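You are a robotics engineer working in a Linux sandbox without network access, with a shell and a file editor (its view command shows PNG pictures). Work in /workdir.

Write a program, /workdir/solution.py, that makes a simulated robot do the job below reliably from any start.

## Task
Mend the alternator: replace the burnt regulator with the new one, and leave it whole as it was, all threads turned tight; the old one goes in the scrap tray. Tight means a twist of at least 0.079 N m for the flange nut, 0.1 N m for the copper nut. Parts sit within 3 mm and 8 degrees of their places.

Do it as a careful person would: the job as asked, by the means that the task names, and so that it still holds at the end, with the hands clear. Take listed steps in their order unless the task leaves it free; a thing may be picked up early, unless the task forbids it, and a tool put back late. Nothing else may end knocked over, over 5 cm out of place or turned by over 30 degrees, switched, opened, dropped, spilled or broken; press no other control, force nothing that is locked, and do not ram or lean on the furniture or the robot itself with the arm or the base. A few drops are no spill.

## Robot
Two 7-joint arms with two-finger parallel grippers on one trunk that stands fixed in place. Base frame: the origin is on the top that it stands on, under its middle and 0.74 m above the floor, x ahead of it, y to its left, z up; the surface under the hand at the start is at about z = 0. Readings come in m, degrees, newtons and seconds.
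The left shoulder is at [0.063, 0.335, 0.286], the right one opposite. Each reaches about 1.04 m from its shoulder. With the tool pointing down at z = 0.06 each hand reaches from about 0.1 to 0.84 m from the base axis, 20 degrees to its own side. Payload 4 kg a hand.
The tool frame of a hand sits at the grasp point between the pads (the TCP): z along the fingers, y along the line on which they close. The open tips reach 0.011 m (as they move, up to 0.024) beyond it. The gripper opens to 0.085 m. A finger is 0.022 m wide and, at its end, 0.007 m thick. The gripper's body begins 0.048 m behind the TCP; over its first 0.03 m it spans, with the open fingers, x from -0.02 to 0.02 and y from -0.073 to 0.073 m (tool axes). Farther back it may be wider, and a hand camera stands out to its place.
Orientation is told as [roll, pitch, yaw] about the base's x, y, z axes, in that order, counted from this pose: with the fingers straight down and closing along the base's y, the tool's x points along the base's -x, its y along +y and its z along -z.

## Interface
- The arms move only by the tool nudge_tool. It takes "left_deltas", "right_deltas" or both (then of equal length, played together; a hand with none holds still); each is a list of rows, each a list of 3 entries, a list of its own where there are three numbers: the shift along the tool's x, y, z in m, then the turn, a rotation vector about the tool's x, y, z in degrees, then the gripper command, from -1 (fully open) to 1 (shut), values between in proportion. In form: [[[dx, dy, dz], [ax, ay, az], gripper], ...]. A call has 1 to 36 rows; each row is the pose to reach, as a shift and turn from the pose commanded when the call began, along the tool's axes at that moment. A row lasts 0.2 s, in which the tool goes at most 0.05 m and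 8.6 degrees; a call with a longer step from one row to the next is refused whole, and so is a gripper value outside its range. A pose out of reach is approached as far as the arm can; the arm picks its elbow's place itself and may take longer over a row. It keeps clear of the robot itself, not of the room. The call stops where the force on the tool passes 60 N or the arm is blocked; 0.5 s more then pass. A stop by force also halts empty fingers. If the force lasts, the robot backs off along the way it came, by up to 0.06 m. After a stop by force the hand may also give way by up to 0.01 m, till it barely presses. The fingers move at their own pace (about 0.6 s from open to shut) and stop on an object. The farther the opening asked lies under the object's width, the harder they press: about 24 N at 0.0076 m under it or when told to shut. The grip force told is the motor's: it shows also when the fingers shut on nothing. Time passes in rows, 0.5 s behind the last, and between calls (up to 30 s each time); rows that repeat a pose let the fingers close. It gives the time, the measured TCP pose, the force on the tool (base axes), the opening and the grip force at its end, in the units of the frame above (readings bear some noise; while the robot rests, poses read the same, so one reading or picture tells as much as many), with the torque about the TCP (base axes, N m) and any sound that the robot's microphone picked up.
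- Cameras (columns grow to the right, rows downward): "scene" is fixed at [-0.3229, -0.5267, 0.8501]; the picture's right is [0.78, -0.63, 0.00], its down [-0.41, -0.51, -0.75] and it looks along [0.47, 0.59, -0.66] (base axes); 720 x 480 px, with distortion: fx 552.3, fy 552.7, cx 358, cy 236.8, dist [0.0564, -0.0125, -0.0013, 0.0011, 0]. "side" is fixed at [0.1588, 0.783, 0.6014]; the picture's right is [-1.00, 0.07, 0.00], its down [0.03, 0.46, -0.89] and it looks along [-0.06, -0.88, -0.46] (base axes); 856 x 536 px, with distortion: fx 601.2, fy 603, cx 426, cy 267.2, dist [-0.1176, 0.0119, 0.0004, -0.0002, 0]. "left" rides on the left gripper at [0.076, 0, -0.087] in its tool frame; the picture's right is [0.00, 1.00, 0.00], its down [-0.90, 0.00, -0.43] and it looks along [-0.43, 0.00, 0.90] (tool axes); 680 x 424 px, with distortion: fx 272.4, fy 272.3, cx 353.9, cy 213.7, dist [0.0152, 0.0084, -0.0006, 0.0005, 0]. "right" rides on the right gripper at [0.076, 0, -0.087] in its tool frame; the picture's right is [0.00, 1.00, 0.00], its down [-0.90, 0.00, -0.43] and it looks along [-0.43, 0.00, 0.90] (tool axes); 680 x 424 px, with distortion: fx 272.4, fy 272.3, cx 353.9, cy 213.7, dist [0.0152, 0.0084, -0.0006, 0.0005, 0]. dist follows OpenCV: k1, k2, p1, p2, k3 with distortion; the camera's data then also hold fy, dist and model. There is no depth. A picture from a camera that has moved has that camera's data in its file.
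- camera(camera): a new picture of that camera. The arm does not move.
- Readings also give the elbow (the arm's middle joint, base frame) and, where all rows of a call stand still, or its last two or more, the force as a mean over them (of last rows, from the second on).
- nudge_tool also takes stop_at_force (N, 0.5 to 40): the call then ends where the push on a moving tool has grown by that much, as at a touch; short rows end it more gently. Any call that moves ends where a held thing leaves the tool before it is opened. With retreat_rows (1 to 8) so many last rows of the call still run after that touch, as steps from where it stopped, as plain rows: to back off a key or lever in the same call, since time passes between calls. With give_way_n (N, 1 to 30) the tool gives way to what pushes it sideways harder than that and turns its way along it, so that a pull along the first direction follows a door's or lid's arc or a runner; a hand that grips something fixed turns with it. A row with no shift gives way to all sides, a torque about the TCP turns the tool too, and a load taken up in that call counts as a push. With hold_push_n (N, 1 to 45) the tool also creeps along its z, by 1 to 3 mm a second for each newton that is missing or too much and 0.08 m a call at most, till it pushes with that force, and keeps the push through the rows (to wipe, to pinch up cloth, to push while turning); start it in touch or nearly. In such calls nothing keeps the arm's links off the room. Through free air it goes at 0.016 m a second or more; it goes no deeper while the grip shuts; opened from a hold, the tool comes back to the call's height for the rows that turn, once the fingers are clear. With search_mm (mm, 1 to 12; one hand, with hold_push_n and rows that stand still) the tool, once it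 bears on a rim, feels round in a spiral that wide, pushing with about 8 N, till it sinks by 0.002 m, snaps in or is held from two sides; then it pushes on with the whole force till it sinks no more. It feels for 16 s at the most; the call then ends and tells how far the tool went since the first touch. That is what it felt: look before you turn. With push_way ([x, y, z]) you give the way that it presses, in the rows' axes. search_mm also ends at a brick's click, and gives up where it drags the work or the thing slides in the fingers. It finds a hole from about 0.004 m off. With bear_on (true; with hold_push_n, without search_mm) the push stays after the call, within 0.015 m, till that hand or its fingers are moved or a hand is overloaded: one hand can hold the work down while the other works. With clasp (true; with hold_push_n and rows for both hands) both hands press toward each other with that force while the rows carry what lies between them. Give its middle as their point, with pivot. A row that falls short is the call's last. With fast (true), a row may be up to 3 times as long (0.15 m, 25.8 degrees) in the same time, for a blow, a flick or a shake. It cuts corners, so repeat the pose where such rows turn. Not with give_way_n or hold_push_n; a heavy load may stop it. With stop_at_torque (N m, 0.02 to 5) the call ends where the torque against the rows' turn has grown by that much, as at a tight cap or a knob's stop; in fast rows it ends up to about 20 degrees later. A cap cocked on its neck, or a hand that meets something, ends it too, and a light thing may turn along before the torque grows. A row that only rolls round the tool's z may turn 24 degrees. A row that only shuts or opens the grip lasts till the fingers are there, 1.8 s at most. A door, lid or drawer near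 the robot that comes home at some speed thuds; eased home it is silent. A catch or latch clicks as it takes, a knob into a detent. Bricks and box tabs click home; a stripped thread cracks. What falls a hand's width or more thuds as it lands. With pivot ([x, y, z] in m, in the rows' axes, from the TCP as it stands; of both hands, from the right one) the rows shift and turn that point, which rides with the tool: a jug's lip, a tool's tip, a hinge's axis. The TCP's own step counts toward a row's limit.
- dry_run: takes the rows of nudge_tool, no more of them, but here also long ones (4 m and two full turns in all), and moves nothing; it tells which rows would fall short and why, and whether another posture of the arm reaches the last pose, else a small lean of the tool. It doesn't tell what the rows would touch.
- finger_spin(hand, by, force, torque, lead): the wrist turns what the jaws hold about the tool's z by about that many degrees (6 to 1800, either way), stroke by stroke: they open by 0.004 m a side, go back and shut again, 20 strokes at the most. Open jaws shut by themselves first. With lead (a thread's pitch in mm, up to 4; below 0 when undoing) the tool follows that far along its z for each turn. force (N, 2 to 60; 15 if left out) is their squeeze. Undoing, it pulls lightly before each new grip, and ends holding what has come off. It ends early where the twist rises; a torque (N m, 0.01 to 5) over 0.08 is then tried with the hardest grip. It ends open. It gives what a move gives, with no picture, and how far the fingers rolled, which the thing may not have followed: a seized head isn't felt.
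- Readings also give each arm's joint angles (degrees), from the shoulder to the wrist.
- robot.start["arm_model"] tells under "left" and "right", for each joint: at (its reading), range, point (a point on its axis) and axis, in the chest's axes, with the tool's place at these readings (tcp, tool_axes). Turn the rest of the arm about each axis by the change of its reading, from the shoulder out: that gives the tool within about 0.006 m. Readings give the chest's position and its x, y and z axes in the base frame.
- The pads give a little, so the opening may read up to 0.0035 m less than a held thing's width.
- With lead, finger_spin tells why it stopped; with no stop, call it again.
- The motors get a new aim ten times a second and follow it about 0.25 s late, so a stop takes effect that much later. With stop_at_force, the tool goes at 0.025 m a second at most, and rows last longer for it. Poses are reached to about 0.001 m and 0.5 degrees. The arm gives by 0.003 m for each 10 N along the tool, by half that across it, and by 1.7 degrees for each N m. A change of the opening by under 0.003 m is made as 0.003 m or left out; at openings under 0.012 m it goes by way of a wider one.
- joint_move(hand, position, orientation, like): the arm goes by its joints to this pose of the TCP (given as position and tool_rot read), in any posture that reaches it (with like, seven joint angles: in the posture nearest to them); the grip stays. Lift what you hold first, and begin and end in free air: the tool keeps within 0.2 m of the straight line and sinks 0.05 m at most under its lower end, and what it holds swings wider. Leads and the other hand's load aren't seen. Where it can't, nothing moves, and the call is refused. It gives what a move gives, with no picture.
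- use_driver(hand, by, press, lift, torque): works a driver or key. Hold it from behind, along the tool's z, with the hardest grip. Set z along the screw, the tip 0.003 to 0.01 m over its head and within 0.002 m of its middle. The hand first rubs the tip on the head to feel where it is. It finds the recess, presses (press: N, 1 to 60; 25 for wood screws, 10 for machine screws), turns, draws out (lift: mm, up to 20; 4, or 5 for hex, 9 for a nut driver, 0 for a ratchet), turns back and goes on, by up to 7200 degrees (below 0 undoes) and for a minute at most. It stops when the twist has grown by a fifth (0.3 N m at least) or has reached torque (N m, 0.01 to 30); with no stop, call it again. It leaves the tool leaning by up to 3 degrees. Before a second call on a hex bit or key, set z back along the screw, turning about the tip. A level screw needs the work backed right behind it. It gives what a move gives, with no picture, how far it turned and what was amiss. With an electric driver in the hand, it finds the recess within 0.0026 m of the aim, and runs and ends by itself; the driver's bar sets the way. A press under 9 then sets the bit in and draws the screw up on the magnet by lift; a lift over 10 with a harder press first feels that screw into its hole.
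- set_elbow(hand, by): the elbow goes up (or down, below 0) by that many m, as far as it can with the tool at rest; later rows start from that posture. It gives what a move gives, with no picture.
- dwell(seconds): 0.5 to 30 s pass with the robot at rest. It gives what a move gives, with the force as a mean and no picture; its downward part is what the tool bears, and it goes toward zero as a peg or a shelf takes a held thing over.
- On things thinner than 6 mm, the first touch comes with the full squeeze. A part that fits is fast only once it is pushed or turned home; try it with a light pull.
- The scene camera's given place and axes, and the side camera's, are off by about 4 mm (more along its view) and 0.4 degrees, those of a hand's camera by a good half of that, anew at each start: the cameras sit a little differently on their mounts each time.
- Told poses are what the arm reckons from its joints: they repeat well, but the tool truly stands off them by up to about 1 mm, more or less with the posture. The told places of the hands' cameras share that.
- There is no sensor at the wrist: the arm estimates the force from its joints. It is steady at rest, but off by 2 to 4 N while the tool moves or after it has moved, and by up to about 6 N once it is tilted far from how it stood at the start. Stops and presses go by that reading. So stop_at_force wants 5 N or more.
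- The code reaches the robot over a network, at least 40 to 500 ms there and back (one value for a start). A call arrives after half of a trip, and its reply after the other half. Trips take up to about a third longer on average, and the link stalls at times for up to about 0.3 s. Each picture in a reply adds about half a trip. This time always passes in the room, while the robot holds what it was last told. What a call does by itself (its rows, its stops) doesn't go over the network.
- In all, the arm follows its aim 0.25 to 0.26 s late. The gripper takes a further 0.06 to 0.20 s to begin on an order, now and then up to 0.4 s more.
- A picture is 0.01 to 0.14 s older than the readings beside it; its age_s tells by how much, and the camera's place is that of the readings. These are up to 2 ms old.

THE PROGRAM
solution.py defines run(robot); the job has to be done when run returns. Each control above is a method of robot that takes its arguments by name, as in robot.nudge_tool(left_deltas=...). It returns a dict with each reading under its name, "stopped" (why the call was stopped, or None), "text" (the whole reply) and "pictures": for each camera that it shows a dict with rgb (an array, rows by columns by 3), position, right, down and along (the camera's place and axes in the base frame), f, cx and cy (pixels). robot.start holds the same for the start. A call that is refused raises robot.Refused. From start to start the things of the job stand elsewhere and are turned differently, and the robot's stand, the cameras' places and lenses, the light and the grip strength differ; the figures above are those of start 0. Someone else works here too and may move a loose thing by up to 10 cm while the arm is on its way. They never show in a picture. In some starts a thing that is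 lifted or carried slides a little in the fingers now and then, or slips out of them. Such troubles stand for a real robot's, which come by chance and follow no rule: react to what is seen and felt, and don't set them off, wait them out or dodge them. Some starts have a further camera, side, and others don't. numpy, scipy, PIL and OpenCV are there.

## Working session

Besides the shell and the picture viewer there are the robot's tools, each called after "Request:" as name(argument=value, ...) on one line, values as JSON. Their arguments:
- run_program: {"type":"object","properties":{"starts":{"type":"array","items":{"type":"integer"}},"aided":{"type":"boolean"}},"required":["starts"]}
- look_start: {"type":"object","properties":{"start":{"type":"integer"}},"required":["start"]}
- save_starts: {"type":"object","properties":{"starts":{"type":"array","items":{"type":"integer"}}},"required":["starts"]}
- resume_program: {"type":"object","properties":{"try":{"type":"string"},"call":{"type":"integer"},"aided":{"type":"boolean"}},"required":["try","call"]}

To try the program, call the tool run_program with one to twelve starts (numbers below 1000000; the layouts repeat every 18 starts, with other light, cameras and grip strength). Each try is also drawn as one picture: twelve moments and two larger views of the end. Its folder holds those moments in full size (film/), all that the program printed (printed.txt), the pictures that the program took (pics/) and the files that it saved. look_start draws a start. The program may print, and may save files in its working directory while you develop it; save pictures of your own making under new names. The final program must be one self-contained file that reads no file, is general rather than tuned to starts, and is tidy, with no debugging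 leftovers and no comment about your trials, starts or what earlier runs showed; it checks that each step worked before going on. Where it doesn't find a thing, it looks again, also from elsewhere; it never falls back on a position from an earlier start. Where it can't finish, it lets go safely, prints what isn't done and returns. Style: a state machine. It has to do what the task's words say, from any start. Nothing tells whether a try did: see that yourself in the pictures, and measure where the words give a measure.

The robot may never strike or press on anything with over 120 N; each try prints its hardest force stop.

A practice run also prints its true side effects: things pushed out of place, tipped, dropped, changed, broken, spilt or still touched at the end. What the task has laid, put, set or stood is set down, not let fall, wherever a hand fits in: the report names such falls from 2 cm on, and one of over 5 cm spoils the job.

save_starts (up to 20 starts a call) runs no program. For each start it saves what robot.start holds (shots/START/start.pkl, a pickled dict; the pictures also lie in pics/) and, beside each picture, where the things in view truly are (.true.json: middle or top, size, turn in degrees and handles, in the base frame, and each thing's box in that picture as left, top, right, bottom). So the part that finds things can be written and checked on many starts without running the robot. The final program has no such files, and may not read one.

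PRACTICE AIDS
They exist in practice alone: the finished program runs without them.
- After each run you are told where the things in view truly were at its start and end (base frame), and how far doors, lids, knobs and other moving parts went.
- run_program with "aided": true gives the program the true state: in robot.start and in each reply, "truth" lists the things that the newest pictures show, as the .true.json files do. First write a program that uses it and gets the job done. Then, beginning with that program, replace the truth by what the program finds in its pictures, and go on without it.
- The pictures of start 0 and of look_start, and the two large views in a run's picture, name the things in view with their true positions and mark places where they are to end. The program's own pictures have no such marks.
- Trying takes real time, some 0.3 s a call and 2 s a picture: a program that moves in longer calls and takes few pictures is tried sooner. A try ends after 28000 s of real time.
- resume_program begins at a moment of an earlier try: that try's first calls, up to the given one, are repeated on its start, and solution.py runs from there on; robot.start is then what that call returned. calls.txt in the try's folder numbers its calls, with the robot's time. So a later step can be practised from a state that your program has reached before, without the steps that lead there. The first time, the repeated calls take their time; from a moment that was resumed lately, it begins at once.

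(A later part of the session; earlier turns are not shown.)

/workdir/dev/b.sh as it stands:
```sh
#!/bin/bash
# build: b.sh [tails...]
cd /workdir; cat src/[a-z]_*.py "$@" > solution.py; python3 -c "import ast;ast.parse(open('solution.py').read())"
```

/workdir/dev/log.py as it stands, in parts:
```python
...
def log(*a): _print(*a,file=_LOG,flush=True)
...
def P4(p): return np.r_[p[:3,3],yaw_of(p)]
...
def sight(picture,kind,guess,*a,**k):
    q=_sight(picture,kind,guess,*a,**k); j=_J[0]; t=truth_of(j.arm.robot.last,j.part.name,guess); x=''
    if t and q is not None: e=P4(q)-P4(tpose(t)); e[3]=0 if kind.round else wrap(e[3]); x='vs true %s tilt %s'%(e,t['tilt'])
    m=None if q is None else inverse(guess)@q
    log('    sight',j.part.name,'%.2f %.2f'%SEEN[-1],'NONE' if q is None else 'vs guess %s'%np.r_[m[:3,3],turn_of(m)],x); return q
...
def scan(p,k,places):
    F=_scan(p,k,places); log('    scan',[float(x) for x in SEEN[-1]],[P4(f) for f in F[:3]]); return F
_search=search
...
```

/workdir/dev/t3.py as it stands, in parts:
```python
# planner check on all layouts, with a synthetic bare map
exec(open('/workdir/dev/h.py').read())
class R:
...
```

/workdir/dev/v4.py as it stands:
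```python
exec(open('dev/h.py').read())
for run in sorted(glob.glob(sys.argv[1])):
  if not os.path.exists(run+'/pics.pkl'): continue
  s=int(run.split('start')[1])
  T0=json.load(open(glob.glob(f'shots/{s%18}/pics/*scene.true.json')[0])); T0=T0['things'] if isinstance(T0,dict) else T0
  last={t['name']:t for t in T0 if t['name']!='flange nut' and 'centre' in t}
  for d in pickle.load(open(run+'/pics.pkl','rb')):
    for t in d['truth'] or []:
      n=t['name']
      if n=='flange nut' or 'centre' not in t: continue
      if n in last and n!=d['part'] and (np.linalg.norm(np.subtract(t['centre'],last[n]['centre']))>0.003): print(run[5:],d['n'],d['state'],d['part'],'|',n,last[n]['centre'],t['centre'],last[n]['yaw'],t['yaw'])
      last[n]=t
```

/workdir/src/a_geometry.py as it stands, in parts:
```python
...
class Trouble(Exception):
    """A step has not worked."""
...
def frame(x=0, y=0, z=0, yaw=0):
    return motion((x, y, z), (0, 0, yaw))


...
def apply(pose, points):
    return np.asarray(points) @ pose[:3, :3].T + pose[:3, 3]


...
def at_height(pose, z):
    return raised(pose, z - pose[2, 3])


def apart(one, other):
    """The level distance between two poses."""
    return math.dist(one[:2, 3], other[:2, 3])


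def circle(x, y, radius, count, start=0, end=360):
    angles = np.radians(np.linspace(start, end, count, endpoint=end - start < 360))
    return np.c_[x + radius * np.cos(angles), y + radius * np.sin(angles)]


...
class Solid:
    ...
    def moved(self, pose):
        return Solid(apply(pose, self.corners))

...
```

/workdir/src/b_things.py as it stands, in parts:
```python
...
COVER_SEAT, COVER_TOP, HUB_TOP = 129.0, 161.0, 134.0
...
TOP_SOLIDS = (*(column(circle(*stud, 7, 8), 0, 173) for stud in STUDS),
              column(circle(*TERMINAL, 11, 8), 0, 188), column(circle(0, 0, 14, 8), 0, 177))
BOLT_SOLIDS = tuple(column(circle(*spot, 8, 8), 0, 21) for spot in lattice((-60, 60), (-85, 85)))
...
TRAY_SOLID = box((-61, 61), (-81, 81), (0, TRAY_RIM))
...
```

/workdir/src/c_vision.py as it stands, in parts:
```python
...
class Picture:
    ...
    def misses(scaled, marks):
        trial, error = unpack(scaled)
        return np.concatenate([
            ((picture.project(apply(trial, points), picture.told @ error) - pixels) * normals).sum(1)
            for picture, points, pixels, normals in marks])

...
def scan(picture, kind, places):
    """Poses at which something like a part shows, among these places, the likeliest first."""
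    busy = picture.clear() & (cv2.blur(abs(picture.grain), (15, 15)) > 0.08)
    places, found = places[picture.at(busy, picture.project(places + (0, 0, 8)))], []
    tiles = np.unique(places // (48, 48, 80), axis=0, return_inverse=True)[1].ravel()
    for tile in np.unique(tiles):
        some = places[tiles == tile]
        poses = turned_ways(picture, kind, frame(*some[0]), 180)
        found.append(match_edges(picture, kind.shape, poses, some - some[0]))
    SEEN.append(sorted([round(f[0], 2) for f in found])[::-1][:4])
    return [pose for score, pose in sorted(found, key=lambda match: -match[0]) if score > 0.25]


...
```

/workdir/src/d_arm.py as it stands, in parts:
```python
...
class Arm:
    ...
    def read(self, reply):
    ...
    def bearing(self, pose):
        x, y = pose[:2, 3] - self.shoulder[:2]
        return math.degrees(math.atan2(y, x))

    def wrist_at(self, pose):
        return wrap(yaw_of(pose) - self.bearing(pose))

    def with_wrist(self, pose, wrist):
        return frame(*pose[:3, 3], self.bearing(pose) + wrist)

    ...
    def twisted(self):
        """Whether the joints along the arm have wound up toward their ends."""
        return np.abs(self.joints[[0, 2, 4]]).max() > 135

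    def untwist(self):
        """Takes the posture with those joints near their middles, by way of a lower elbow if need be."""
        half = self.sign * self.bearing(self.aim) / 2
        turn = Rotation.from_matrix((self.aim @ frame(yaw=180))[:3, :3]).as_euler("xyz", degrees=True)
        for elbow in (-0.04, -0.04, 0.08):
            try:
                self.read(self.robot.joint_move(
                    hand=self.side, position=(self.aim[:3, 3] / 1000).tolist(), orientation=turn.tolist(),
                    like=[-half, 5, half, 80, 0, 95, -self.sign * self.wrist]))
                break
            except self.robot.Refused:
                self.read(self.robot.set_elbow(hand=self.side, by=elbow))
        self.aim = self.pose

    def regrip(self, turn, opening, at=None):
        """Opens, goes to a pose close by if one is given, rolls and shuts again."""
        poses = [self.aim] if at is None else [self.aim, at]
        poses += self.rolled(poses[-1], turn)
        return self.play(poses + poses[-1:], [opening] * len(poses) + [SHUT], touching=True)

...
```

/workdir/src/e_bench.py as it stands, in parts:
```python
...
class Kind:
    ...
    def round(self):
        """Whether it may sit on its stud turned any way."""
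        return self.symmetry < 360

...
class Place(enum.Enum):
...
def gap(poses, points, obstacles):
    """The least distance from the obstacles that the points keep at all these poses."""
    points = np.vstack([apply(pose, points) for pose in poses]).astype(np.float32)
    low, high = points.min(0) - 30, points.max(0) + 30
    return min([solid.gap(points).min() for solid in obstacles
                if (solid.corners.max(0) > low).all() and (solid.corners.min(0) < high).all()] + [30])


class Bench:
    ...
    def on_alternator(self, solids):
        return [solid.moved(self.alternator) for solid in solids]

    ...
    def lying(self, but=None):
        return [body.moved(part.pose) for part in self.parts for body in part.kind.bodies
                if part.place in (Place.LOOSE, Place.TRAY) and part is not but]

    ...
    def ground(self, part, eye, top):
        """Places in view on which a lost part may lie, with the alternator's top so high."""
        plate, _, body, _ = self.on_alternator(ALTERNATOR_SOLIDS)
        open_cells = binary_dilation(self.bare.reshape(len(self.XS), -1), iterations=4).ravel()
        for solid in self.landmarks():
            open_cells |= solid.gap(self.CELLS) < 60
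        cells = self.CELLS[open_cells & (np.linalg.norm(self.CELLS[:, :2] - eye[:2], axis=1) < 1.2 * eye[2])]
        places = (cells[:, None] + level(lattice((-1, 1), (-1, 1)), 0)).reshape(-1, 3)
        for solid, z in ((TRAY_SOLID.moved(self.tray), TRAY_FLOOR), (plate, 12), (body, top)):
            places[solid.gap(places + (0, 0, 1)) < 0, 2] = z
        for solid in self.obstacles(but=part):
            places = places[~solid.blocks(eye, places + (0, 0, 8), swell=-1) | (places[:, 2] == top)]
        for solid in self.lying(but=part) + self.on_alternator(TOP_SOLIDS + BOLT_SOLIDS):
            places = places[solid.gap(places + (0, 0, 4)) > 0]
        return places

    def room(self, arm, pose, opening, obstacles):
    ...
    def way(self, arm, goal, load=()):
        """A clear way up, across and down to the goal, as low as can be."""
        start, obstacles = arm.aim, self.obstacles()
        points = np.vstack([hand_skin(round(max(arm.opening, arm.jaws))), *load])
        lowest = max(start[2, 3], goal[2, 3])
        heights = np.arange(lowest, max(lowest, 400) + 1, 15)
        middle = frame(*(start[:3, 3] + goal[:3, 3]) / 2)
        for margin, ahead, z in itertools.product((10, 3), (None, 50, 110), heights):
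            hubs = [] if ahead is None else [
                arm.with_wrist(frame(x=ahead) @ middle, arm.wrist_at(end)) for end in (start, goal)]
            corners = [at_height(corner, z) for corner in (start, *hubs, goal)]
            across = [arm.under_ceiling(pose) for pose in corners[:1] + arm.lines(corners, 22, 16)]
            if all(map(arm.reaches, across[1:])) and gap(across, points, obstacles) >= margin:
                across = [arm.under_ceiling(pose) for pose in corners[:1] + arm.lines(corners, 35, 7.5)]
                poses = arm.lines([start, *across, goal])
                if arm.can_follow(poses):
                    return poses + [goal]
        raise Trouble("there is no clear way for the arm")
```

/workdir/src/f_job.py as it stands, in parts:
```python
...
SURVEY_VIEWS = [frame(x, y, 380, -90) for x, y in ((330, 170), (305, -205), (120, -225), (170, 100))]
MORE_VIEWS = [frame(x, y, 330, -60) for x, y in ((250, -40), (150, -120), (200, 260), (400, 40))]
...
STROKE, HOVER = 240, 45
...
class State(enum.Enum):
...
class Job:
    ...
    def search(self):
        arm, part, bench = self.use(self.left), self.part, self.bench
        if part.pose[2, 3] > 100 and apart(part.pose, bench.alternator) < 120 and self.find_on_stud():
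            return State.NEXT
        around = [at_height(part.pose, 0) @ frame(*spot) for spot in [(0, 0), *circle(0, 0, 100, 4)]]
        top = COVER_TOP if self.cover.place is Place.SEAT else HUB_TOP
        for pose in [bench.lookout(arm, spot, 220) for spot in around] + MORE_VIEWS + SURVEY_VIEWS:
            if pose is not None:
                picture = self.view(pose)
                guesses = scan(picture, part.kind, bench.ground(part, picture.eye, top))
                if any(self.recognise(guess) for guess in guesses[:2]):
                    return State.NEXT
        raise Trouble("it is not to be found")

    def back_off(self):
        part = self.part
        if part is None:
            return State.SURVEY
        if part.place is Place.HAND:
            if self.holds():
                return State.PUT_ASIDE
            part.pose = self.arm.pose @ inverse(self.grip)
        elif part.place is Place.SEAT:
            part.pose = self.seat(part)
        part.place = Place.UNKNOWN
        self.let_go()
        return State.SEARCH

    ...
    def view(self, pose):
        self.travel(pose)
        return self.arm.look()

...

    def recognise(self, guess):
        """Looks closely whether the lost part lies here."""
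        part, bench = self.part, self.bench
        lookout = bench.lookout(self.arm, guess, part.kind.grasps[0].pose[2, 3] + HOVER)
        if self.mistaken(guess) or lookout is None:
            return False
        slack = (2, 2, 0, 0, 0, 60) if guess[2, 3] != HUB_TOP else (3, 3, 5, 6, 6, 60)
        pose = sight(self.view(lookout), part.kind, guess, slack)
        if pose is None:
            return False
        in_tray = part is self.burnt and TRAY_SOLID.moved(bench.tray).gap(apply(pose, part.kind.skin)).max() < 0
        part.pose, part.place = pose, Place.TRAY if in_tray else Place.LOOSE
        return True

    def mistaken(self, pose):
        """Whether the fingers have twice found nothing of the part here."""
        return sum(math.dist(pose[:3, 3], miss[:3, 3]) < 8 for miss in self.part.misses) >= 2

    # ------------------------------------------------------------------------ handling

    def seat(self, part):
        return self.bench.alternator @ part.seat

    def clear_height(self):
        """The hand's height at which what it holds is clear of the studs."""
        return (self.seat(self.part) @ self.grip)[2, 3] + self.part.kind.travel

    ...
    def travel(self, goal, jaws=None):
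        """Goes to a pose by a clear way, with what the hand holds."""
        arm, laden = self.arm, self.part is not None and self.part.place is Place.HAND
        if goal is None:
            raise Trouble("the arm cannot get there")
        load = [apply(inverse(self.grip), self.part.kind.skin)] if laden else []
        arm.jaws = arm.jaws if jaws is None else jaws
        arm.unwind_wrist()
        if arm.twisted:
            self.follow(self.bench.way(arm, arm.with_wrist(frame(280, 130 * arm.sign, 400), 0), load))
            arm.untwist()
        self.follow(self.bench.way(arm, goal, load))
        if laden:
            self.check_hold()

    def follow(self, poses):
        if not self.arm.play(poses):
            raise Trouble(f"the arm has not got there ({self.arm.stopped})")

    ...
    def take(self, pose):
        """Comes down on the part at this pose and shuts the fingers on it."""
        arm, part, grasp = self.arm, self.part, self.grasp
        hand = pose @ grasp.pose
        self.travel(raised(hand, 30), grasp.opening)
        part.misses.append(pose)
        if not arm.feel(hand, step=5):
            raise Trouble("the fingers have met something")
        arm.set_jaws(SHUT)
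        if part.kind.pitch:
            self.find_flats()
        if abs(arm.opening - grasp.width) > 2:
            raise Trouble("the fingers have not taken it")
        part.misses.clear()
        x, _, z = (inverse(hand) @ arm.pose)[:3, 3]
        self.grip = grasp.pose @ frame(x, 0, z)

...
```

```bash
cd /workdir && python3 dev/v4.py 'runs/022_*' 2>&1 | head; sed -n '/^STATE PICK_UP flange nut call 233/,/^STATE PICK_UP flange nut call 251/p' runs/022_start1/log.txt | cut -c1-215; grep -A7 '^STATE PUT_ASIDE' runs/022_start1/log.txt | grep -B1 ' pic' | grep -v ' pic\|--' | cut -c1-60; grep SURVEY runs/022_start1/log.txt runs/019_start1/log.txt
```

```text
022_start1 140 TAKE_OFF flange nut | black relay [0.045, -0.51, 0.026] [0.105, -0.51, 0.026] -90.0 -90.0
022_start1 146 PUT_ASIDE flange nut | black relay [0.105, -0.51, 0.026] [0.045, -0.51, 0.026] -90.0 -90.0
STATE PICK_UP flange nut call 233 t 563 cpu 18
  235 [568] l 15 [  64.  -145.8   70.8  -90.2] w=23.6 gf=0.1 F=[-0.2, 0.1, 0.7] Tz=0.01 q=[89, 39, -1, 99, 1, 42, 0] T [  -0.7   -0.2  -70.8 -149.8] tilt 0  
  236 pic
    sight flange nut 0.66 0.90 vs guess [-0.   0.4  0.   0.   0.   0. ] vs true [-0.4 -1.6  0.   0. ] tilt 0
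  238 [569] l 4 [  64.  -146.3   56.   -90.2] w=23.6 gf=0.0 F=[-0.8, -0.3, 1.7] Tz=0.13 q=[89, 41, -1, 99, 1, 40, 0] T abs [  29. -185.    0.  121.] tilt 0  
  239 [571] l 7 [  63.4 -146.9   26.5  -90.2] w=23.9 gf=0.1 F=[0.1, 0.0, 2.0] Tz=0.2 q=[88, 44, -1, 100, 1, 36, 0] T abs [  23. -109.    0.   60.] tilt 0  
  240 [572] l 1 [  63.3 -146.9   26.6  -90.2] w=0.0 gf=21.4 F=[0.1, 0.1, 2.0] Tz=0.2 q=[88, 44, -1, 100, 1, 36, 0] T abs [  23. -109.    0.   60.] tilt 0  
PRINT flange nut: the fingers have not taken it
NOTE LOOSE [([0.023, -0.109, 0.004], -30.0, 0), ([-0.002, -0.219, 0.004], 60.0, 0)]
STATE BACK_OFF flange nut call 240 t 572 cpu 18
  241 [574] l 1 [  63.3 -146.9   26.5  -90.2] w=23.9 gf=0.0 F=[0.1, 0.0, 2.0] Tz=0.2 q=[88, 44, -1, 100, 1, 36, 0] T abs [  23. -109.    0.   60.] tilt 0  
  242 [575] l 4 [  63.9 -147.    71.4  -90.2] w=23.9 gf=0.0 F=[0.0, 0.0, 0.2] Tz=0.15 q=[88, 39, -2, 99, 1, 42, 0] T abs [  23. -109.    0.   60.] tilt 0  
STATE SEARCH flange nut call 242 t 575 cpu 18
  244 [577] l 8 [ 63.2 -81.1 220.3 -89.8] w=23.9 gf=0.0 F=[1.1, -0.9, 2.1] Tz=0.03 q=[88, 19, -2, 100, 1, 61, 0] T abs [  23. -109.    0.   60.] tilt 0  
  245 pic
    scan [0.58, 0.53, 0.35, 0.31] [array([255.,  27.,  12.,   0.]), array([137.,  27.,  12.,   0.]), array([177., -39.,   4.,   0.])]
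  247 [581] l 11 [274.9  -2.9 132.8 -57.2] w=23.9 gf=0.0 F=[0.9, 0.5, 1.4] Tz=0.07 q=[64, 25, 10, 111, -6, 44, 6] T abs [  23. -109.    0.   60.] tilt 0  
  248 pic
    sight flange nut 0.27 0.47 NONE 
  250 [585] l 18 [110.8   1.8 133.9  44.4] w=23.9 gf=0.0 F=[0.1, 0.4, 1.5] Tz=0.24 q=[103, 19, 28, 123, -13, 41, -111] T abs [  23. -109.    0.   60.] tilt 0  
  251 pic
    sight flange nut 0.57 0.63 vs guess [5.1 6.6 0.  0.  0.  0. ] vs true [119.1 142.6  12.    0. ] tilt 0
STATE PICK_UP flange nut call 251 t 585 cpu 19
  62 [180] l 4 [ 115.9 -127.6   70.5  -90. ] w=27.2 gf=0.0 F
  73 [198] l 5 [319.4  24.8  71.9 -45. ] w=34.4 gf=0.0 F=[0.
  109 [317] l 4 [  23.6 -107.6   70.5  -90.1] w=24.5 gf=0.2 
  145 [433] l 4 [  64.2 -143.3   71.   -89.9] w=24.5 gf=0.1 
  156 [452] l 4 [320.6 339.8 101.4   0. ] w=40.9 gf=0.0 F=[0
  167 [469] l 4 [ 121.  -189.6   78.9  -60.1] w=40.0 gf=0.0 
runs/022_start1/log.txt:STATE SURVEY None call 0 t 0 cpu 1
runs/022_start1/log.txt:SURVEY [200.5 119.4   0.   -0. ] [460.  35.   0.   9.] [ 237.5 -102.5    0.     9. ] [  80.5  -47.     0.  -180. ] [-1.3  1.6  3.4]
runs/019_start1/log.txt:STATE SURVEY None call 0 t 0 cpu 0
runs/019_start1/log.txt:SURVEY [200.5 119.2   0.   -0. ] [460.  35.   0.   9.] [ 237.5 -102.5    0.    10.5] [ 79.  -44.    0.  177.5] [-1.5  1.5  3.4]
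```

View /workdir/runs/022_start1/film.png

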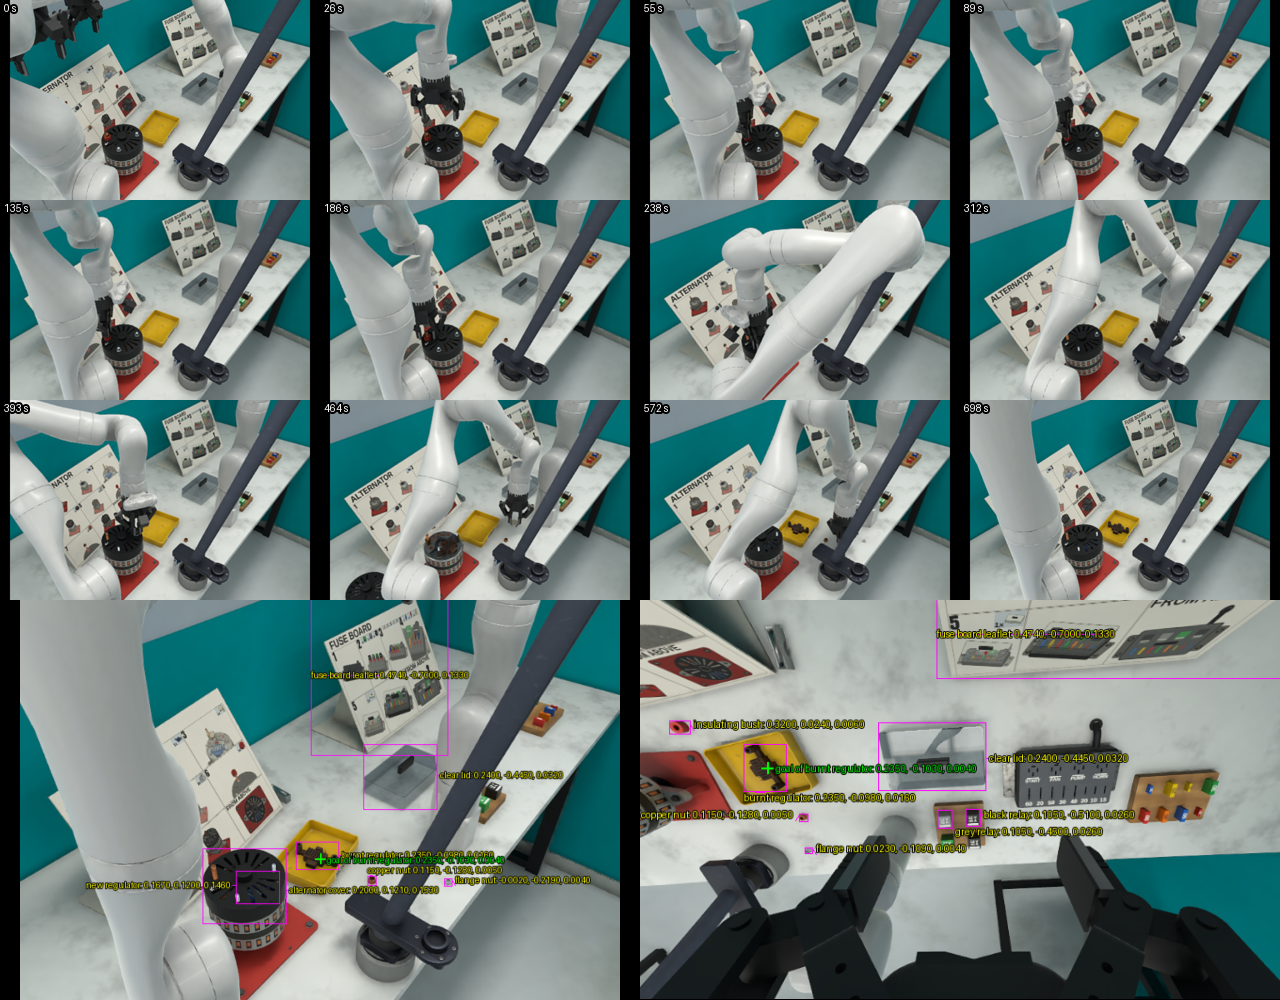

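```bash
cd /workdir && sed -n '/^STATE TAKE_OFF flange nut call 73/,/^  8[89] /p' runs/022_start6/log.txt | cut -c1-260; grep 'sight\|SURVEY' runs/022_start6/log.txt | cut -c1-130
```

```text
STATE TAKE_OFF flange nut call 73 t 190 cpu 13
  75 [199] l 34 [174.1  59.8 217.5 150.1] w=23.5 gf=0.1 F=[-0.1, 2.8, 0.7] Tz=-0.12 q=[175, -17, 96, 121, 20, 58, 121] T [   0.1    0.1  -56.5 -150.1] tilt 0  
  76 [200] l 8 [175.2  59.4 211.9 150.2] w=23.5 gf=0.1 F=[-0.1, 1.3, 2.6] Tz=-0.04 q=[175, -19, 95, 122, 23, 58, 116] T [   1.7    0.1  -50.9 -150.2] tilt 0  ['left hand out of reach, approached as far as the arm can: row 2 (row 2: joint 1 at its end (1 is at 
PRINT flange nut: the fingers have met something
NOTE SEAT [([0.174, 0.06, 0.165], -90.0, 0), ([0.174, -0.02, 0.165], -90.0, 0)]
STATE BACK_OFF flange nut call 76 t 200 cpu 13
  77 [201] l 1 [175.2  59.4 212.  150.2] w=23.5 gf=0.1 F=[-0.1, 1.3, 2.5] Tz=-0.04 q=[175, -19, 94, 122, 23, 58, 116] T [   1.7   -0.   -51.  -150.2] tilt 0  
  78 [202] l 4 [175.2  59.  257.1 150.2] w=23.5 gf=0.1 F=[-1.7, 3.2, 0.6] Tz=0.0 q=[165, -17, 84, 116, 19, 66, 120] T [   1.9   -0.4  -96.1 -150.2] tilt 0  
STATE SEARCH flange nut call 78 t 202 cpu 13
  80 [209] l 29 [280.9 129.8 399.1 -42.4] w=23.5 gf=0.1 F=[-1.8, 0.1, 1.2] Tz=-0.05 q=[104, -6, 56, 93, 5, 91, -6] T abs [174.  60. 161.   0.] tilt 0  
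NOTE untwist
  81 [214] l 0 [280.2 130.2 399.2 -42.5] w=23.5 gf=0.1 F=[-0.2, 1.9, 2.1] Tz=-0.02 q=[16, -2, -25, 91, -1, 90, 2] T abs [174.  60. 161.   0.] tilt 0  
  83 [217] l 10 [164.4  79.1 233.5 -67.1] w=23.5 gf=0.0 F=[-0.3, 1.8, 2.4] Tz=-0.02 q=[24, 2, -44, 120, 2, 59, -2] T [ 21.3   1.5 -72.5  67.1] tilt 0  
  84 pic
    sight flange nut 0.71 0.90 vs guess [-0.4 -0.3 -6.6  0.   0.  -0. ] vs true [-0.4 -0.2 -1.6  0. ] tilt 0
STATE TAKE_OFF flange nut call 84 t 217 cpu 14
  86 [224] l 23 [173.9  59.6 217.7 150.2] w=23.5 gf=0.1 F=[-0.8, 0.5, 0.7] Tz=-0.05 q=[14, 11, -60, 118, 12, 56, 130] T [   0.    -0.6  -56.7 -150.2] tilt 0  
  87 [226] l 8 [173.7  59.8 187.6 150.2] w=23.5 gf=0.1 F=[-0.4, 0.8, 1.6] Tz=0.07 q=[18, 15, -58, 122, 16, 51, 124] T [  -0.2   -0.4  -26.6 -150.2] tilt 0  
  88 [227] l 1 [174.   60.2 187.7 150.2] w=10.0 gf=41.9 F=[0.8, 2.6, 2.1] Tz=0.03 q=[18, 15, -58, 122, 16, 51, 124] T [  -0.1    0.1  -26.7 -150.2] tilt 0  
STATE SURVEY None call 0 t 0 cpu 0
SURVEY [200.4  19.7   0.   -0. ] [452.5  75.    0.  -10. ] [ 230. -195.    0.    0.] [  91.  -107.     0.    32.5] [ 1.4  1.4 -0. 
    sight copper nut 0.53 0.91 vs guess [ 0.6 -0.5 -0.   0.   0.   0. ] vs true [ 0.6 -0.7 -0.6  0. ] tilt 0
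    sight copper nut 0.82 0.91 vs guess [-1.4 -0.1  0.   0.   0.  -0. ] vs true [0.1 0.2 0.  0. ] tilt 0
    sight insulating bush 0.95 0.97 vs guess [-1.1 -1.1  0.   0.   0.   0. ] vs true [-0.1 -1.7  0.   0. ] tilt 0
    sight flange nut 0.71 0.90 vs guess [-0.4 -0.3 -6.6  0.   0.  -0. ] vs true [-0.4 -0.2 -1.6  0. ] tilt 0
    sight flange nut 0.63 0.61 vs guess [ 0. -0.  0. -0.  0. -0.] vs true [ 0.9 -1.3  1.5  0. ] tilt 0
    sight flange nut 0.73 0.94 vs guess [ 0.   1.2  0.   0.   0.  -0. ] vs true [ 0.5 -1.3  0.   0. ] tilt 0
    sight flange nut 0.62 0.95 vs guess [-0.8  0.5 -0.  -0.   0.   0. ] vs true [ 1.5 -0.6  1.4  0. ] tilt 0
    sight flange nut 0.48 0.85 vs guess [-0.5  0.6  0.   0.   0.  -0. ] vs true [ 0.1 -0.4  0.   0. ] tilt 0
    sight alternator cover 0.72 0.87 vs guess [-0.8 -1.   0.   0.   0.   0.5] vs true [-0.4 -1.1  0.   0.4] tilt 0
    sight slip ring guard 0.50 0.81 vs guess [ 0.1 -0.5  0.   0.   0.  -0.5] vs true [-0.5  0.   0.  -0.3] tilt 0
    sight burnt regulator 0.63 0.92 vs guess [ 1.1 -1.   0.   0.   0.   0.2] vs true [-0.4 -1.2  0.   0.2] tilt 0
    sight new regulator 0.55 0.91 vs guess [-0.5 -2.1  0.   0.   0.  -1.1] vs true [ 1.2 -0.3  0.   0.4] tilt 0
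    sight new regulator 0.66 0.86 vs guess [ 0.2  0.1 -0.1  0.1  0.8  0.3] vs true [ 0.6 -1.2  0.5  0.3] tilt 0
    sight new regulator 0.58 0.90 vs guess [ 0.4 -1.4 -0.3  0.9  0.5 -0.1] vs true [-0.  -1.2 -0.3 -0.1] tilt 0
    sight slip ring guard 0.58 0.85 vs guess [ 0.  -0.1  0.   0.   0.   0.3] vs true [-0.6 -0.   0.   0. ] tilt 0
    sight slip ring guard 0.59 0.90 vs guess [-1.2  0.1 -0.7  0.1 -0.2 -0. ] vs true [-0.2 -0.8 -0.8 -0.2] tilt 0
    sight slip ring guard 0.72 0.97 vs guess [ 0.2 -1.1 -0.7  0.5  0.1  1.1] vs true [ 0.1 -0.9 -0.7  0.1] tilt 0
    sight alternator cover 0.80 0.87 vs guess [-0.1  0.1  0.   0.   0.  -0. ] vs true [-0.5 -1.   0.   0.3] tilt 0
    sight alternator cover 0.72 0.79 vs guess [-0.5  0.9 -0.2  0.2  0.1  0.2] vs true [-0.5 -0.8  0.1  0.1] tilt 0
    sight alternator cover 0.77 0.88 vs guess [-0.3 -0.9  0.1  0.3 -0.1  0.2] vs true [ 0.1 -0.7  0.1  0.2] tilt 0
    sight flange nut 0.58 0.76 vs guess [ 0.  -0.2  0.   0.   0.  -0. ] vs true [ 0.3 -0.3  0.   0. ] tilt 0
    sight flange nut 0.57 0.93 vs guess [ 0.7 -0.4 -0.4  0.  -0.  -0. ] vs true [ 1.2 -0.9 -0.2  0. ] tilt 0
    sight flange nut 0.75 0.96 vs guess [-0.5 -0.8 -1.6  0.   0.  -0. ] vs true [-0.6 -0.4 -1.6  0. ] tilt 0
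    sight flange nut 0.70 0.90 vs guess [ 0.2 -0.   0.   0.   0.  -0. ] vs true [ 0.3 -1.2  0.   0. ] tilt 0
    sight flange nut 0.60 0.98 vs guess [ 1.2 -0.7 -0.7 -0.  -0.  -0. ] vs true [ 0.9 -0.8 -1.   0. ] tilt 0
    sight flange nut 0.74 0.96 vs guess [-0.4 -0.8 -0.9  0.   0.  -0. ] vs true [-0.4 -0.7 -0.9  0. ] tilt 0
    sight insulating bush 0.94 0.98 vs guess [-0.2  0.4  0.   0.   0.   0. ] vs true [-0.5 -1.7  0.   0. ] tilt 0
    sight insulating bush 0.70 0.78 vs guess [-0.3  0.6  0.   0.   0.  -0. ] vs true [-0.3 -1.2  0.2  0. ] tilt 0
    sight insulating bush 0.80 0.81 vs guess [-0.1 -0.4 -1.2  0.   0.  -0. ] vs true [-1.1 -0.2 -1.2  0. ] tilt 0
    sight copper nut 0.82 0.97 vs guess [-0.1  0.2  0.   0.   0.   0. ] vs true [-0.1  0.2  0.   0. ] tilt 0
    sight copper nut 0.76 0.97 vs guess [ 0.8  0.4  0.5  0.   0.  -0. ] vs true [ 0.7 -0.2  0.8  0. ] tilt 1
    sight copper nut 0.60 0.81 vs guess [-0.3 -0.8 -0.3  0.   0.  -0. ] vs true [-0.3 -0.6 -0.3  0. ] tilt 0
    sight burnt regulator 0.57 0.88 vs guess [2.5 1.  0.  0.  0.  3. ] vs true [ 0.3 -1.1  0.   0.3] tilt 0
```

```bash
cd /workdir && cat > dev/q.sh <<'E'
#!/bin/bash
grep -o '^  [0-9]* \[[0-9]*\] l [0-9]* \[[^]]*\].*q=\[[^]]*\]\|^STATE [A-Z_]* [a-z ]*\|NOTE.*twist' $1/log.txt | sed 's/w=.*q=/ /; s/  */ /g'
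E
chmod +x dev/q.sh; dev/q.sh runs/022_start6 | awk '{ if ($1 ~ /^[0-9]/ && $4<=4) next; print}' | sed -n '9,100p' | cut -c1-90
```

```text
 25 [44] l 19 [216.6 13. 220.4 174.4] [19, 21, -58, 109, 21, 61, 100]
STATE TAKE_OFF copper nut call 
 28 [56] l 8 [ 235.1 49.6 229.2 -150.3] [15, 14, -51, 111, 13, 60, 78]
 29 [58] l 7 [ 235.2 50.1 199.3 -149.9] [18, 17, -49, 115, 16, 55, 75]
 31 [64] l 11 [235.1 50.4 200.7 90.2] [119, 40, 97, 118, -42, 73, -95]
 32 [69] l 14 [ 235.2 50.4 200. -149.9] [2, 34, -82, 115, 38, 65, 50]
 33 [73] l 11 [234.9 50.1 201. 90.2] [119, 40, 97, 118, -42, 73, -96]
 34 [79] l 14 [ 235.6 50.4 200.7 -150.1] [2, 34, -81, 114, 37, 66, 51]
 35 [83] l 11 [234.9 49.6 201.9 90.4] [119, 40, 97, 118, -41, 73, -96]
 36 [89] l 14 [ 235.2 50.1 202. -150.2] [2, 34, -82, 114, 37, 66, 50]
 37 [92] l 11 [234.8 49.9 203. 90.5] [120, 40, 97, 118, -41, 74, -96]
 38 [98] l 14 [ 234.6 50.1 202.9 -149.9] [2, 34, -82, 114, 37, 65, 50]
 39 [102] l 11 [234.9 50.5 204. 90.5] [120, 40, 98, 118, -41, 73, -96]
 40 [108] l 14 [ 235.5 50.4 203.2 -149.7] [2, 33, -81, 114, 37, 65, 51]
 41 [112] l 11 [235. 49.8 204.2 90.4] [120, 40, 97, 117, -41, 74, -97]
 42 [117] l 14 [ 235. 50.3 204.3 -150. ] [2, 33, -82, 114, 36, 65, 51]
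 43 [121] l 11 [235. 50.2 205. 90.3] [120, 39, 98, 118, -41, 73, -97]
 44 [126] l 14 [ 234.9 50.1 205.1 -150.2] [8, 22, -64, 114, 23, 58, 67]
 45 [130] l 11 [234.8 50.4 206.1 90.1] [120, 42, 100, 117, -42, 76, -94]
 48 [139] l 14 [ 235. 50.4 205.9 -149.7] [10, 20, -62, 114, 22, 58, 68]
 49 [143] l 11 [234.9 50. 206.9 90.4] [120, 38, 96, 117, -39, 72, -99]
 52 [151] l 14 [ 235.2 50.6 206.3 -149.8] [1, 34, -83, 114, 37, 66, 50]
 53 [155] l 11 [234.8 49.6 207.7 90.2] [120, 37, 96, 117, -39, 72, -99]
STATE PUT_ASIDE copper nut call 
 58 [165] l 30 [ 348.7 -183.7 60.3 -89.8] [76, 54, 30, 73, -28, 60, 48]
 59 [167] l 9 [ 348.6 -183.6 26.2 -89.8] [75, 57, 29, 74, -29, 56, 49]
STATE TAKE_OFF insulating bush call 
 64 [174] l 14 [235.8 50.7 216.6 -60.2] [98, 11, 47, 116, -10, 57, 15]
 65 [177] l 7 [235.4 50.1 187.1 -60.2] [95, 15, 46, 119, -13, 52, 18]
 67 [180] l 8 [235.3 50.4 219.2 -60.2] [97, 11, 46, 115, -9, 58, 14]
STATE PUT_ASIDE insulating bush call 
 69 [185] l 15 [324.2 308.5 61.3 0. ] [36, 28, 42, 140, -46, 26, 45]
 70 [188] l 9 [324.9 307.8 26.4 -0.1] [27, 33, 30, 141, -60, 18, 58]
 72 [190] l 5 [325. 307.9 71.4 -0.1] [39, 26, 45, 139, -43, 28, 42]
STATE TAKE_OFF flange nut call 
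 75 [199] l 34 [174.1 59.8 217.5 150.1] [175, -17, 96, 121, 20, 58, 121]
 76 [200] l 8 [175.2 59.4 211.9 150.2] [175, -19, 95, 122, 23, 58, 116]
STATE BACK_OFF flange nut call 
STATE SEARCH flange nut call 
 80 [209] l 29 [280.9 129.8 399.1 -42.4] [104, -6, 56, 93, 5, 91, -6]
NOTE untwist
 83 [217] l 10 [164.4 79.1 233.5 -67.1] [24, 2, -44, 120, 2, 59, -2]
STATE TAKE_OFF flange nut call 
 86 [224] l 23 [173.9 59.6 217.7 150.2] [14, 11, -60, 118, 12, 56, 130]
 87 [226] l 8 [173.7 59.8 187.6 150.2] [18, 15, -58, 122, 16, 51, 124]
 89 [231] l 11 [173.9 60.2 188.5 30.2] [133, 34, 98, 125, -38, 66, -46]
 90 [237] l 14 [174.1 60.3 188.9 149.9] [17, 15, -59, 122, 17, 51, 124]
 91 [241] l 11 [173.8 60.2 189.7 30.3] [134, 29, 94, 125, -33, 62, -53]
 92 [247] l 14 [174. 60.3 189.6 150.1] [17, 15, -59, 122, 16, 51, 124]
 93 [251] l 11 [174. 60.3 190.5 30.3] [134, 27, 92, 125, -32, 61, -55]
 94 [256] l 14 [174.1 60.3 190. 150. ] [15, 16, -63, 122, 18, 52, 122]
 95 [260] l 11 [173.9 60.2 190.8 29.9] [134, 30, 95, 125, -34, 63, -52]
 96 [266] l 14 [173.7 60.5 190.8 149.9] [20, 14, -56, 122, 14, 51, 127]
 97 [270] l 11 [174.3 60.5 191.9 30.4] [135, 30, 95, 125, -34, 63, -52]
 98 [276] l 14 [174.3 60.2 191.6 150. ] [19, 14, -56, 122, 15, 52, 126]
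 99 [280] l 11 [173.8 60.2 192.4 30.4] [135, 31, 96, 125, -35, 64, -51]
 100 [286] l 14 [174.7 60. 192.4 149.8] [18, 15, -58, 121, 16, 52, 125]
 101 [290] l 11 [173.5 60.1 193.1 30.2] [135, 26, 92, 124, -31, 61, -56]
 102 [296] l 14 [173.7 60.6 192.8 149.8] [15, 15, -61, 121, 17, 52, 124]
 103 [300] l 11 [174.3 60.3 193.6 30.4] [135, 26, 93, 125, -31, 60, -56]
 106 [308] l 14 [174.7 59.8 193.4 149.8] [16, 15, -61, 121, 17, 52, 124]
 107 [312] l 11 [173.4 59.9 194.4 30.4] [135, 26, 92, 124, -30, 61, -57]
 110 [321] l 14 [173.8 60.6 194.5 150.2] [16, 15, -61, 121, 16, 52, 124]
 111 [325] l 11 [174.2 60.2 195.6 30.2] [135, 26, 92, 124, -30, 61, -57]
STATE PUT_ASIDE flange nut call 
 116 [332] l 17 [280.3 129.2 400.1 -42.2] [149, 9, 121, 93, -8, 92, 15]
NOTE untwist
 121 [350] l 21 [ 78.8 -179.2 62.1 -44.8] [70, 47, -30, 91, 29, 49, -66]
 122 [352] l 9 [ 78.9 -180.1 27.3 -44.8] [71, 50, -28, 92, 31, 45, -68]
STATE TAKE_OFF flange nut call 
 127 [362] l 28 [173.6 -19.4 218.1 149.9] [20, 44, -89, 107, 46, 78, 89]
 128 [365] l 8 [173.9 -19.1 187.6 150. ] [21, 46, -86, 110, 49, 74, 87]
 130 [370] l 11 [174.3 -19.7 188.1 30.5] [127, 43, 91, 113, -45, 74, -51]
 131 [376] l 14 [174.2 -20. 188.1 149.8] [22, 50, -90, 110, 52, 78, 83]
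 132 [380] l 11 [173.8 -20. 189. 30.4] [127, 43, 91, 113, -45, 74, -51]
 133 [385] l 14 [173.7 -19.6 189. 149.9] [21, 51, -91, 109, 52, 78, 83]
 134 [388] l 11 [174.6 -19.6 189.7 30.4] [127, 43, 91, 113, -45, 74, -51]
 135 [395] l 14 [173.9 -19.6 190.1 149.9] [21, 50, -90, 110, 52, 78, 83]
 136 [398] l 11 [174.2 -19.7 190.9 30.4] [127, 43, 91, 113, -45, 74, -51]
 137 [404] l 14 [174.1 -19.9 190.4 149.8] [21, 50, -90, 109, 52, 78, 84]
 138 [408] l 11 [173.8 -20. 191.2 30.4] [127, 43, 91, 112, -45, 74, -51]
 139 [413] l 14 [174.1 -19.8 191.4 150.2] [21, 50, -90, 109, 51, 78, 84]
 140 [417] l 11 [174.1 -19.8 192.4 30.3] [127, 43, 91, 113, -45, 74, -51]
 141 [422] l 14 [173.8 -19.7 192.6 150.1] [21, 50, -90, 109, 51, 78, 84]
 142 [426] l 11 [174.2 -19.7 193.2 30.4] [127, 43, 91, 112, -45, 74, -51]
 143 [431] l 14 [173.8 -19.7 192.8 149.8] [21, 50, -90, 109, 51, 78, 84]
 144 [435] l 11 [174.2 -19.7 193.6 30.2] [127, 42, 91, 112, -45, 74, -51]
 147 [443] l 14 [174.1 -19.9 193.3 149.8] [21, 50, -90, 109, 51, 78, 84]
 148 [446] l 11 [174.1 -19.7 194.3 30.2] [127, 42, 91, 112, -44, 74, -51]
 151 [454] l 14 [174.3 -19.6 194.4 149.8] [21, 50, -91, 109, 51, 78, 84]
 152 [458] l 11 [173.7 -20.2 195. 30.4] [128, 42, 91, 112, -44, 75, -52]
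STATE PUT_ASIDE flange nut call 
```

```bash
cd /workdir && python3 - <<'E'
def sub(p,*pairs):
    s=open(p).read()
    for a,b in pairs:
        assert s.count(a)==1,(p,a,s.count(a)); s=s.replace(a,b)
    open(p,'w').write(s)
open('dev/ed.py','w').write('''def sub(p,*pairs):
    p='/workdir/'+p; s=open(p).read()
    for a,b in pairs:
        if isinstance(a,tuple):
            i=s.index(a[0]); j=s.index(a[1],i); s=s[:i]+b+s[j:]
        else:
            assert s.count(a)==1,(p,a,s.count(a)); s=s.replace(a,b)
    open(p,'w').write(s)
''')
E
python3 - <<'E'
import sys; sys.path.insert(0,'/workdir/dev')
from ed import sub
sub('src/d_arm.py',
 ("max() > 135","max() > 145"),
 (("    def untwist(self):","    def regrip(self"),'''    def untwist(self, wrist):
        """Takes the posture with those joints near their middles, by way of a lower elbow if need be."""
        pose, half = self.with_wrist(self.aim, wrist), self.sign * self.bearing(self.aim) / 2
        turn = Rotation.from_matrix((pose @ frame(yaw=180))[:3, :3]).as_euler("xyz", degrees=True)
        for elbow in (-0.04, -0.04, 0.08):
            try:
                self.read(self.robot.joint_move(
                    hand=self.side, position=(pose[:3, 3] / 1000).tolist(), orientation=turn.tolist(),
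                    like=[-half, 5, half, 80, 0, 95, -self.sign * wrist]))
                break
            except self.robot.Refused:
                self.read(self.robot.set_elbow(hand=self.side, by=elbow))
        self.aim = self.pose

'''))
sub('src/f_job.py',
 (("        if arm.twisted:\n","        if laden:"),'''        for _ in range(2):
            if arm.twisted:
                self.follow(self.bench.way(arm, arm.with_wrist(frame(280, 130 * arm.sign, 400), arm.wrist), load))
                arm.untwist(arm.wrist_at(goal))
            self.follow(self.bench.way(arm, goal, load))
            if not arm.twisted:
                break
'''),
 (("        around = [at_height","    def back_off"),'''        spots = [at_height(part.pose, 0) @ frame(*spot) for spot in [(0, 0), *circle(0, 0, 100, 4)]]
        around = [pose for spot in spots if (pose := bench.lookout(arm, spot, 220)) is not None]
        for poses in (around, MORE_VIEWS + SURVEY_VIEWS):
            if any(map(self.recognise, self.likely_places([self.view(pose) for pose in poses]))):
                return State.NEXT
        raise Trouble("it is not to be found")

'''),
 ('''        elif part.place is Place.SEAT:
            part.pose = self.seat(part)
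''','''        elif part.place is Place.SEAT:
            part.pose = self.seat(part)
        elif part.place is Place.LOOSE:
            part.misses.append(part.pose)
'''),
 ("        part.misses.append(pose)\n",""),
 (("    def recognise(self","    # ------------------------------------------------------------------------ handling"),'''    def likely_places(self, pictures):
        """Where the pictures show something like the lost part; what is new on the table comes first."""
        part, bench, likely = self.part, self.bench, []
        top = COVER_TOP if self.cover.place is Place.SEAT else HUB_TOP
        matches = [match for picture in pictures
                   for match in scan(picture, part.kind, bench.ground(part, picture.eye, top))]
        for _, pose in sorted(matches, key=lambda match: -match[0] - 0.2 * bench.was_bare(match[1])):
            if not self.mistaken(pose) and all(apart(pose, other) > 10 for other in likely):
                likely.append(pose)
        return likely[:5]

    def recognise(self, guess):
        """Looks closely whether the lost part lies here."""
        part, bench = self.part, self.bench
        lookout = bench.lookout(self.arm, guess, part.kind.grasps[0].pose[2, 3] + HOVER)
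        if lookout is None:
            return False
        slack = (2, 2, 0, 0, 0, 60) if guess[2, 3] != HUB_TOP else (3, 3, 5, 6, 6, 60)
        pose = sight(self.view(lookout), part.kind, guess, slack, least=1.1)
        if pose is None or self.mistaken(pose) or not bench.vacant(part, pose[None, :3, 3], 0):
            return False
        in_tray = part is self.burnt and TRAY_SOLID.moved(bench.tray).gap(apply(pose, part.kind.skin)).max() < 0
        part.pose, part.place = pose, Place.TRAY if in_tray else Place.LOOSE
        return True

    def mistaken(self, pose):
        """Whether the part has twice not been got from here."""
        return sum(math.dist(pose[:3, 3], miss[:3, 3]) < 8 for miss in self.part.misses) >= 2

'''))
sub('src/e_bench.py',
 ('''        for solid in self.lying(but=part) + self.on_alternator(TOP_SOLIDS + BOLT_SOLIDS):
            places = places[solid.gap(places + (0, 0, 4)) > 0]
        return places
''','''        return places[self.vacant(part, places, 4)]

    def vacant(self, part, places, margin):
        """Which of the places are not taken up by the other parts or the alternator's bolts."""
        solids = self.lying(but=part) + self.on_alternator(BOLT_SOLIDS)
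        solids += self.on_alternator(TOP_SOLIDS) if part.kind.pitch else []
        return np.all([solid.gap(places + (0, 0, 4)) > margin for solid in solids], axis=0)

    def was_bare(self, pose):
        return self.bare[np.linalg.norm(self.CELLS - pose[:3, 3], axis=1).argmin()] and pose[2, 3] < 1
'''),
 ("        lowest = max(start[2, 3], goal[2, 3])\n","        lowest = max(start[2, 3], goal[2, 3], 100 if apart(start, goal) > 30 else 0)\n"))
sub('src/c_vision.py',
 ('"""Poses at which something like a part shows, among these places, the likeliest first."""','"""How well, and at which poses, something like a part shows among these places."""'),
 ("    return [pose for score, pose in sorted(found, key=lambda match: -match[0]) if score > 0.25]","    return [(score, pose) for score, pose in found if score > 0.25]"))
sub('dev/log.py',("[P4(f) for f in F[:3]]","[P4(f[1]).round().tolist() for f in sorted(F,key=lambda f:-f[0])[:3]]"))
E
dev/b.sh dev/log.py && echo ok
```

```text
ok
```

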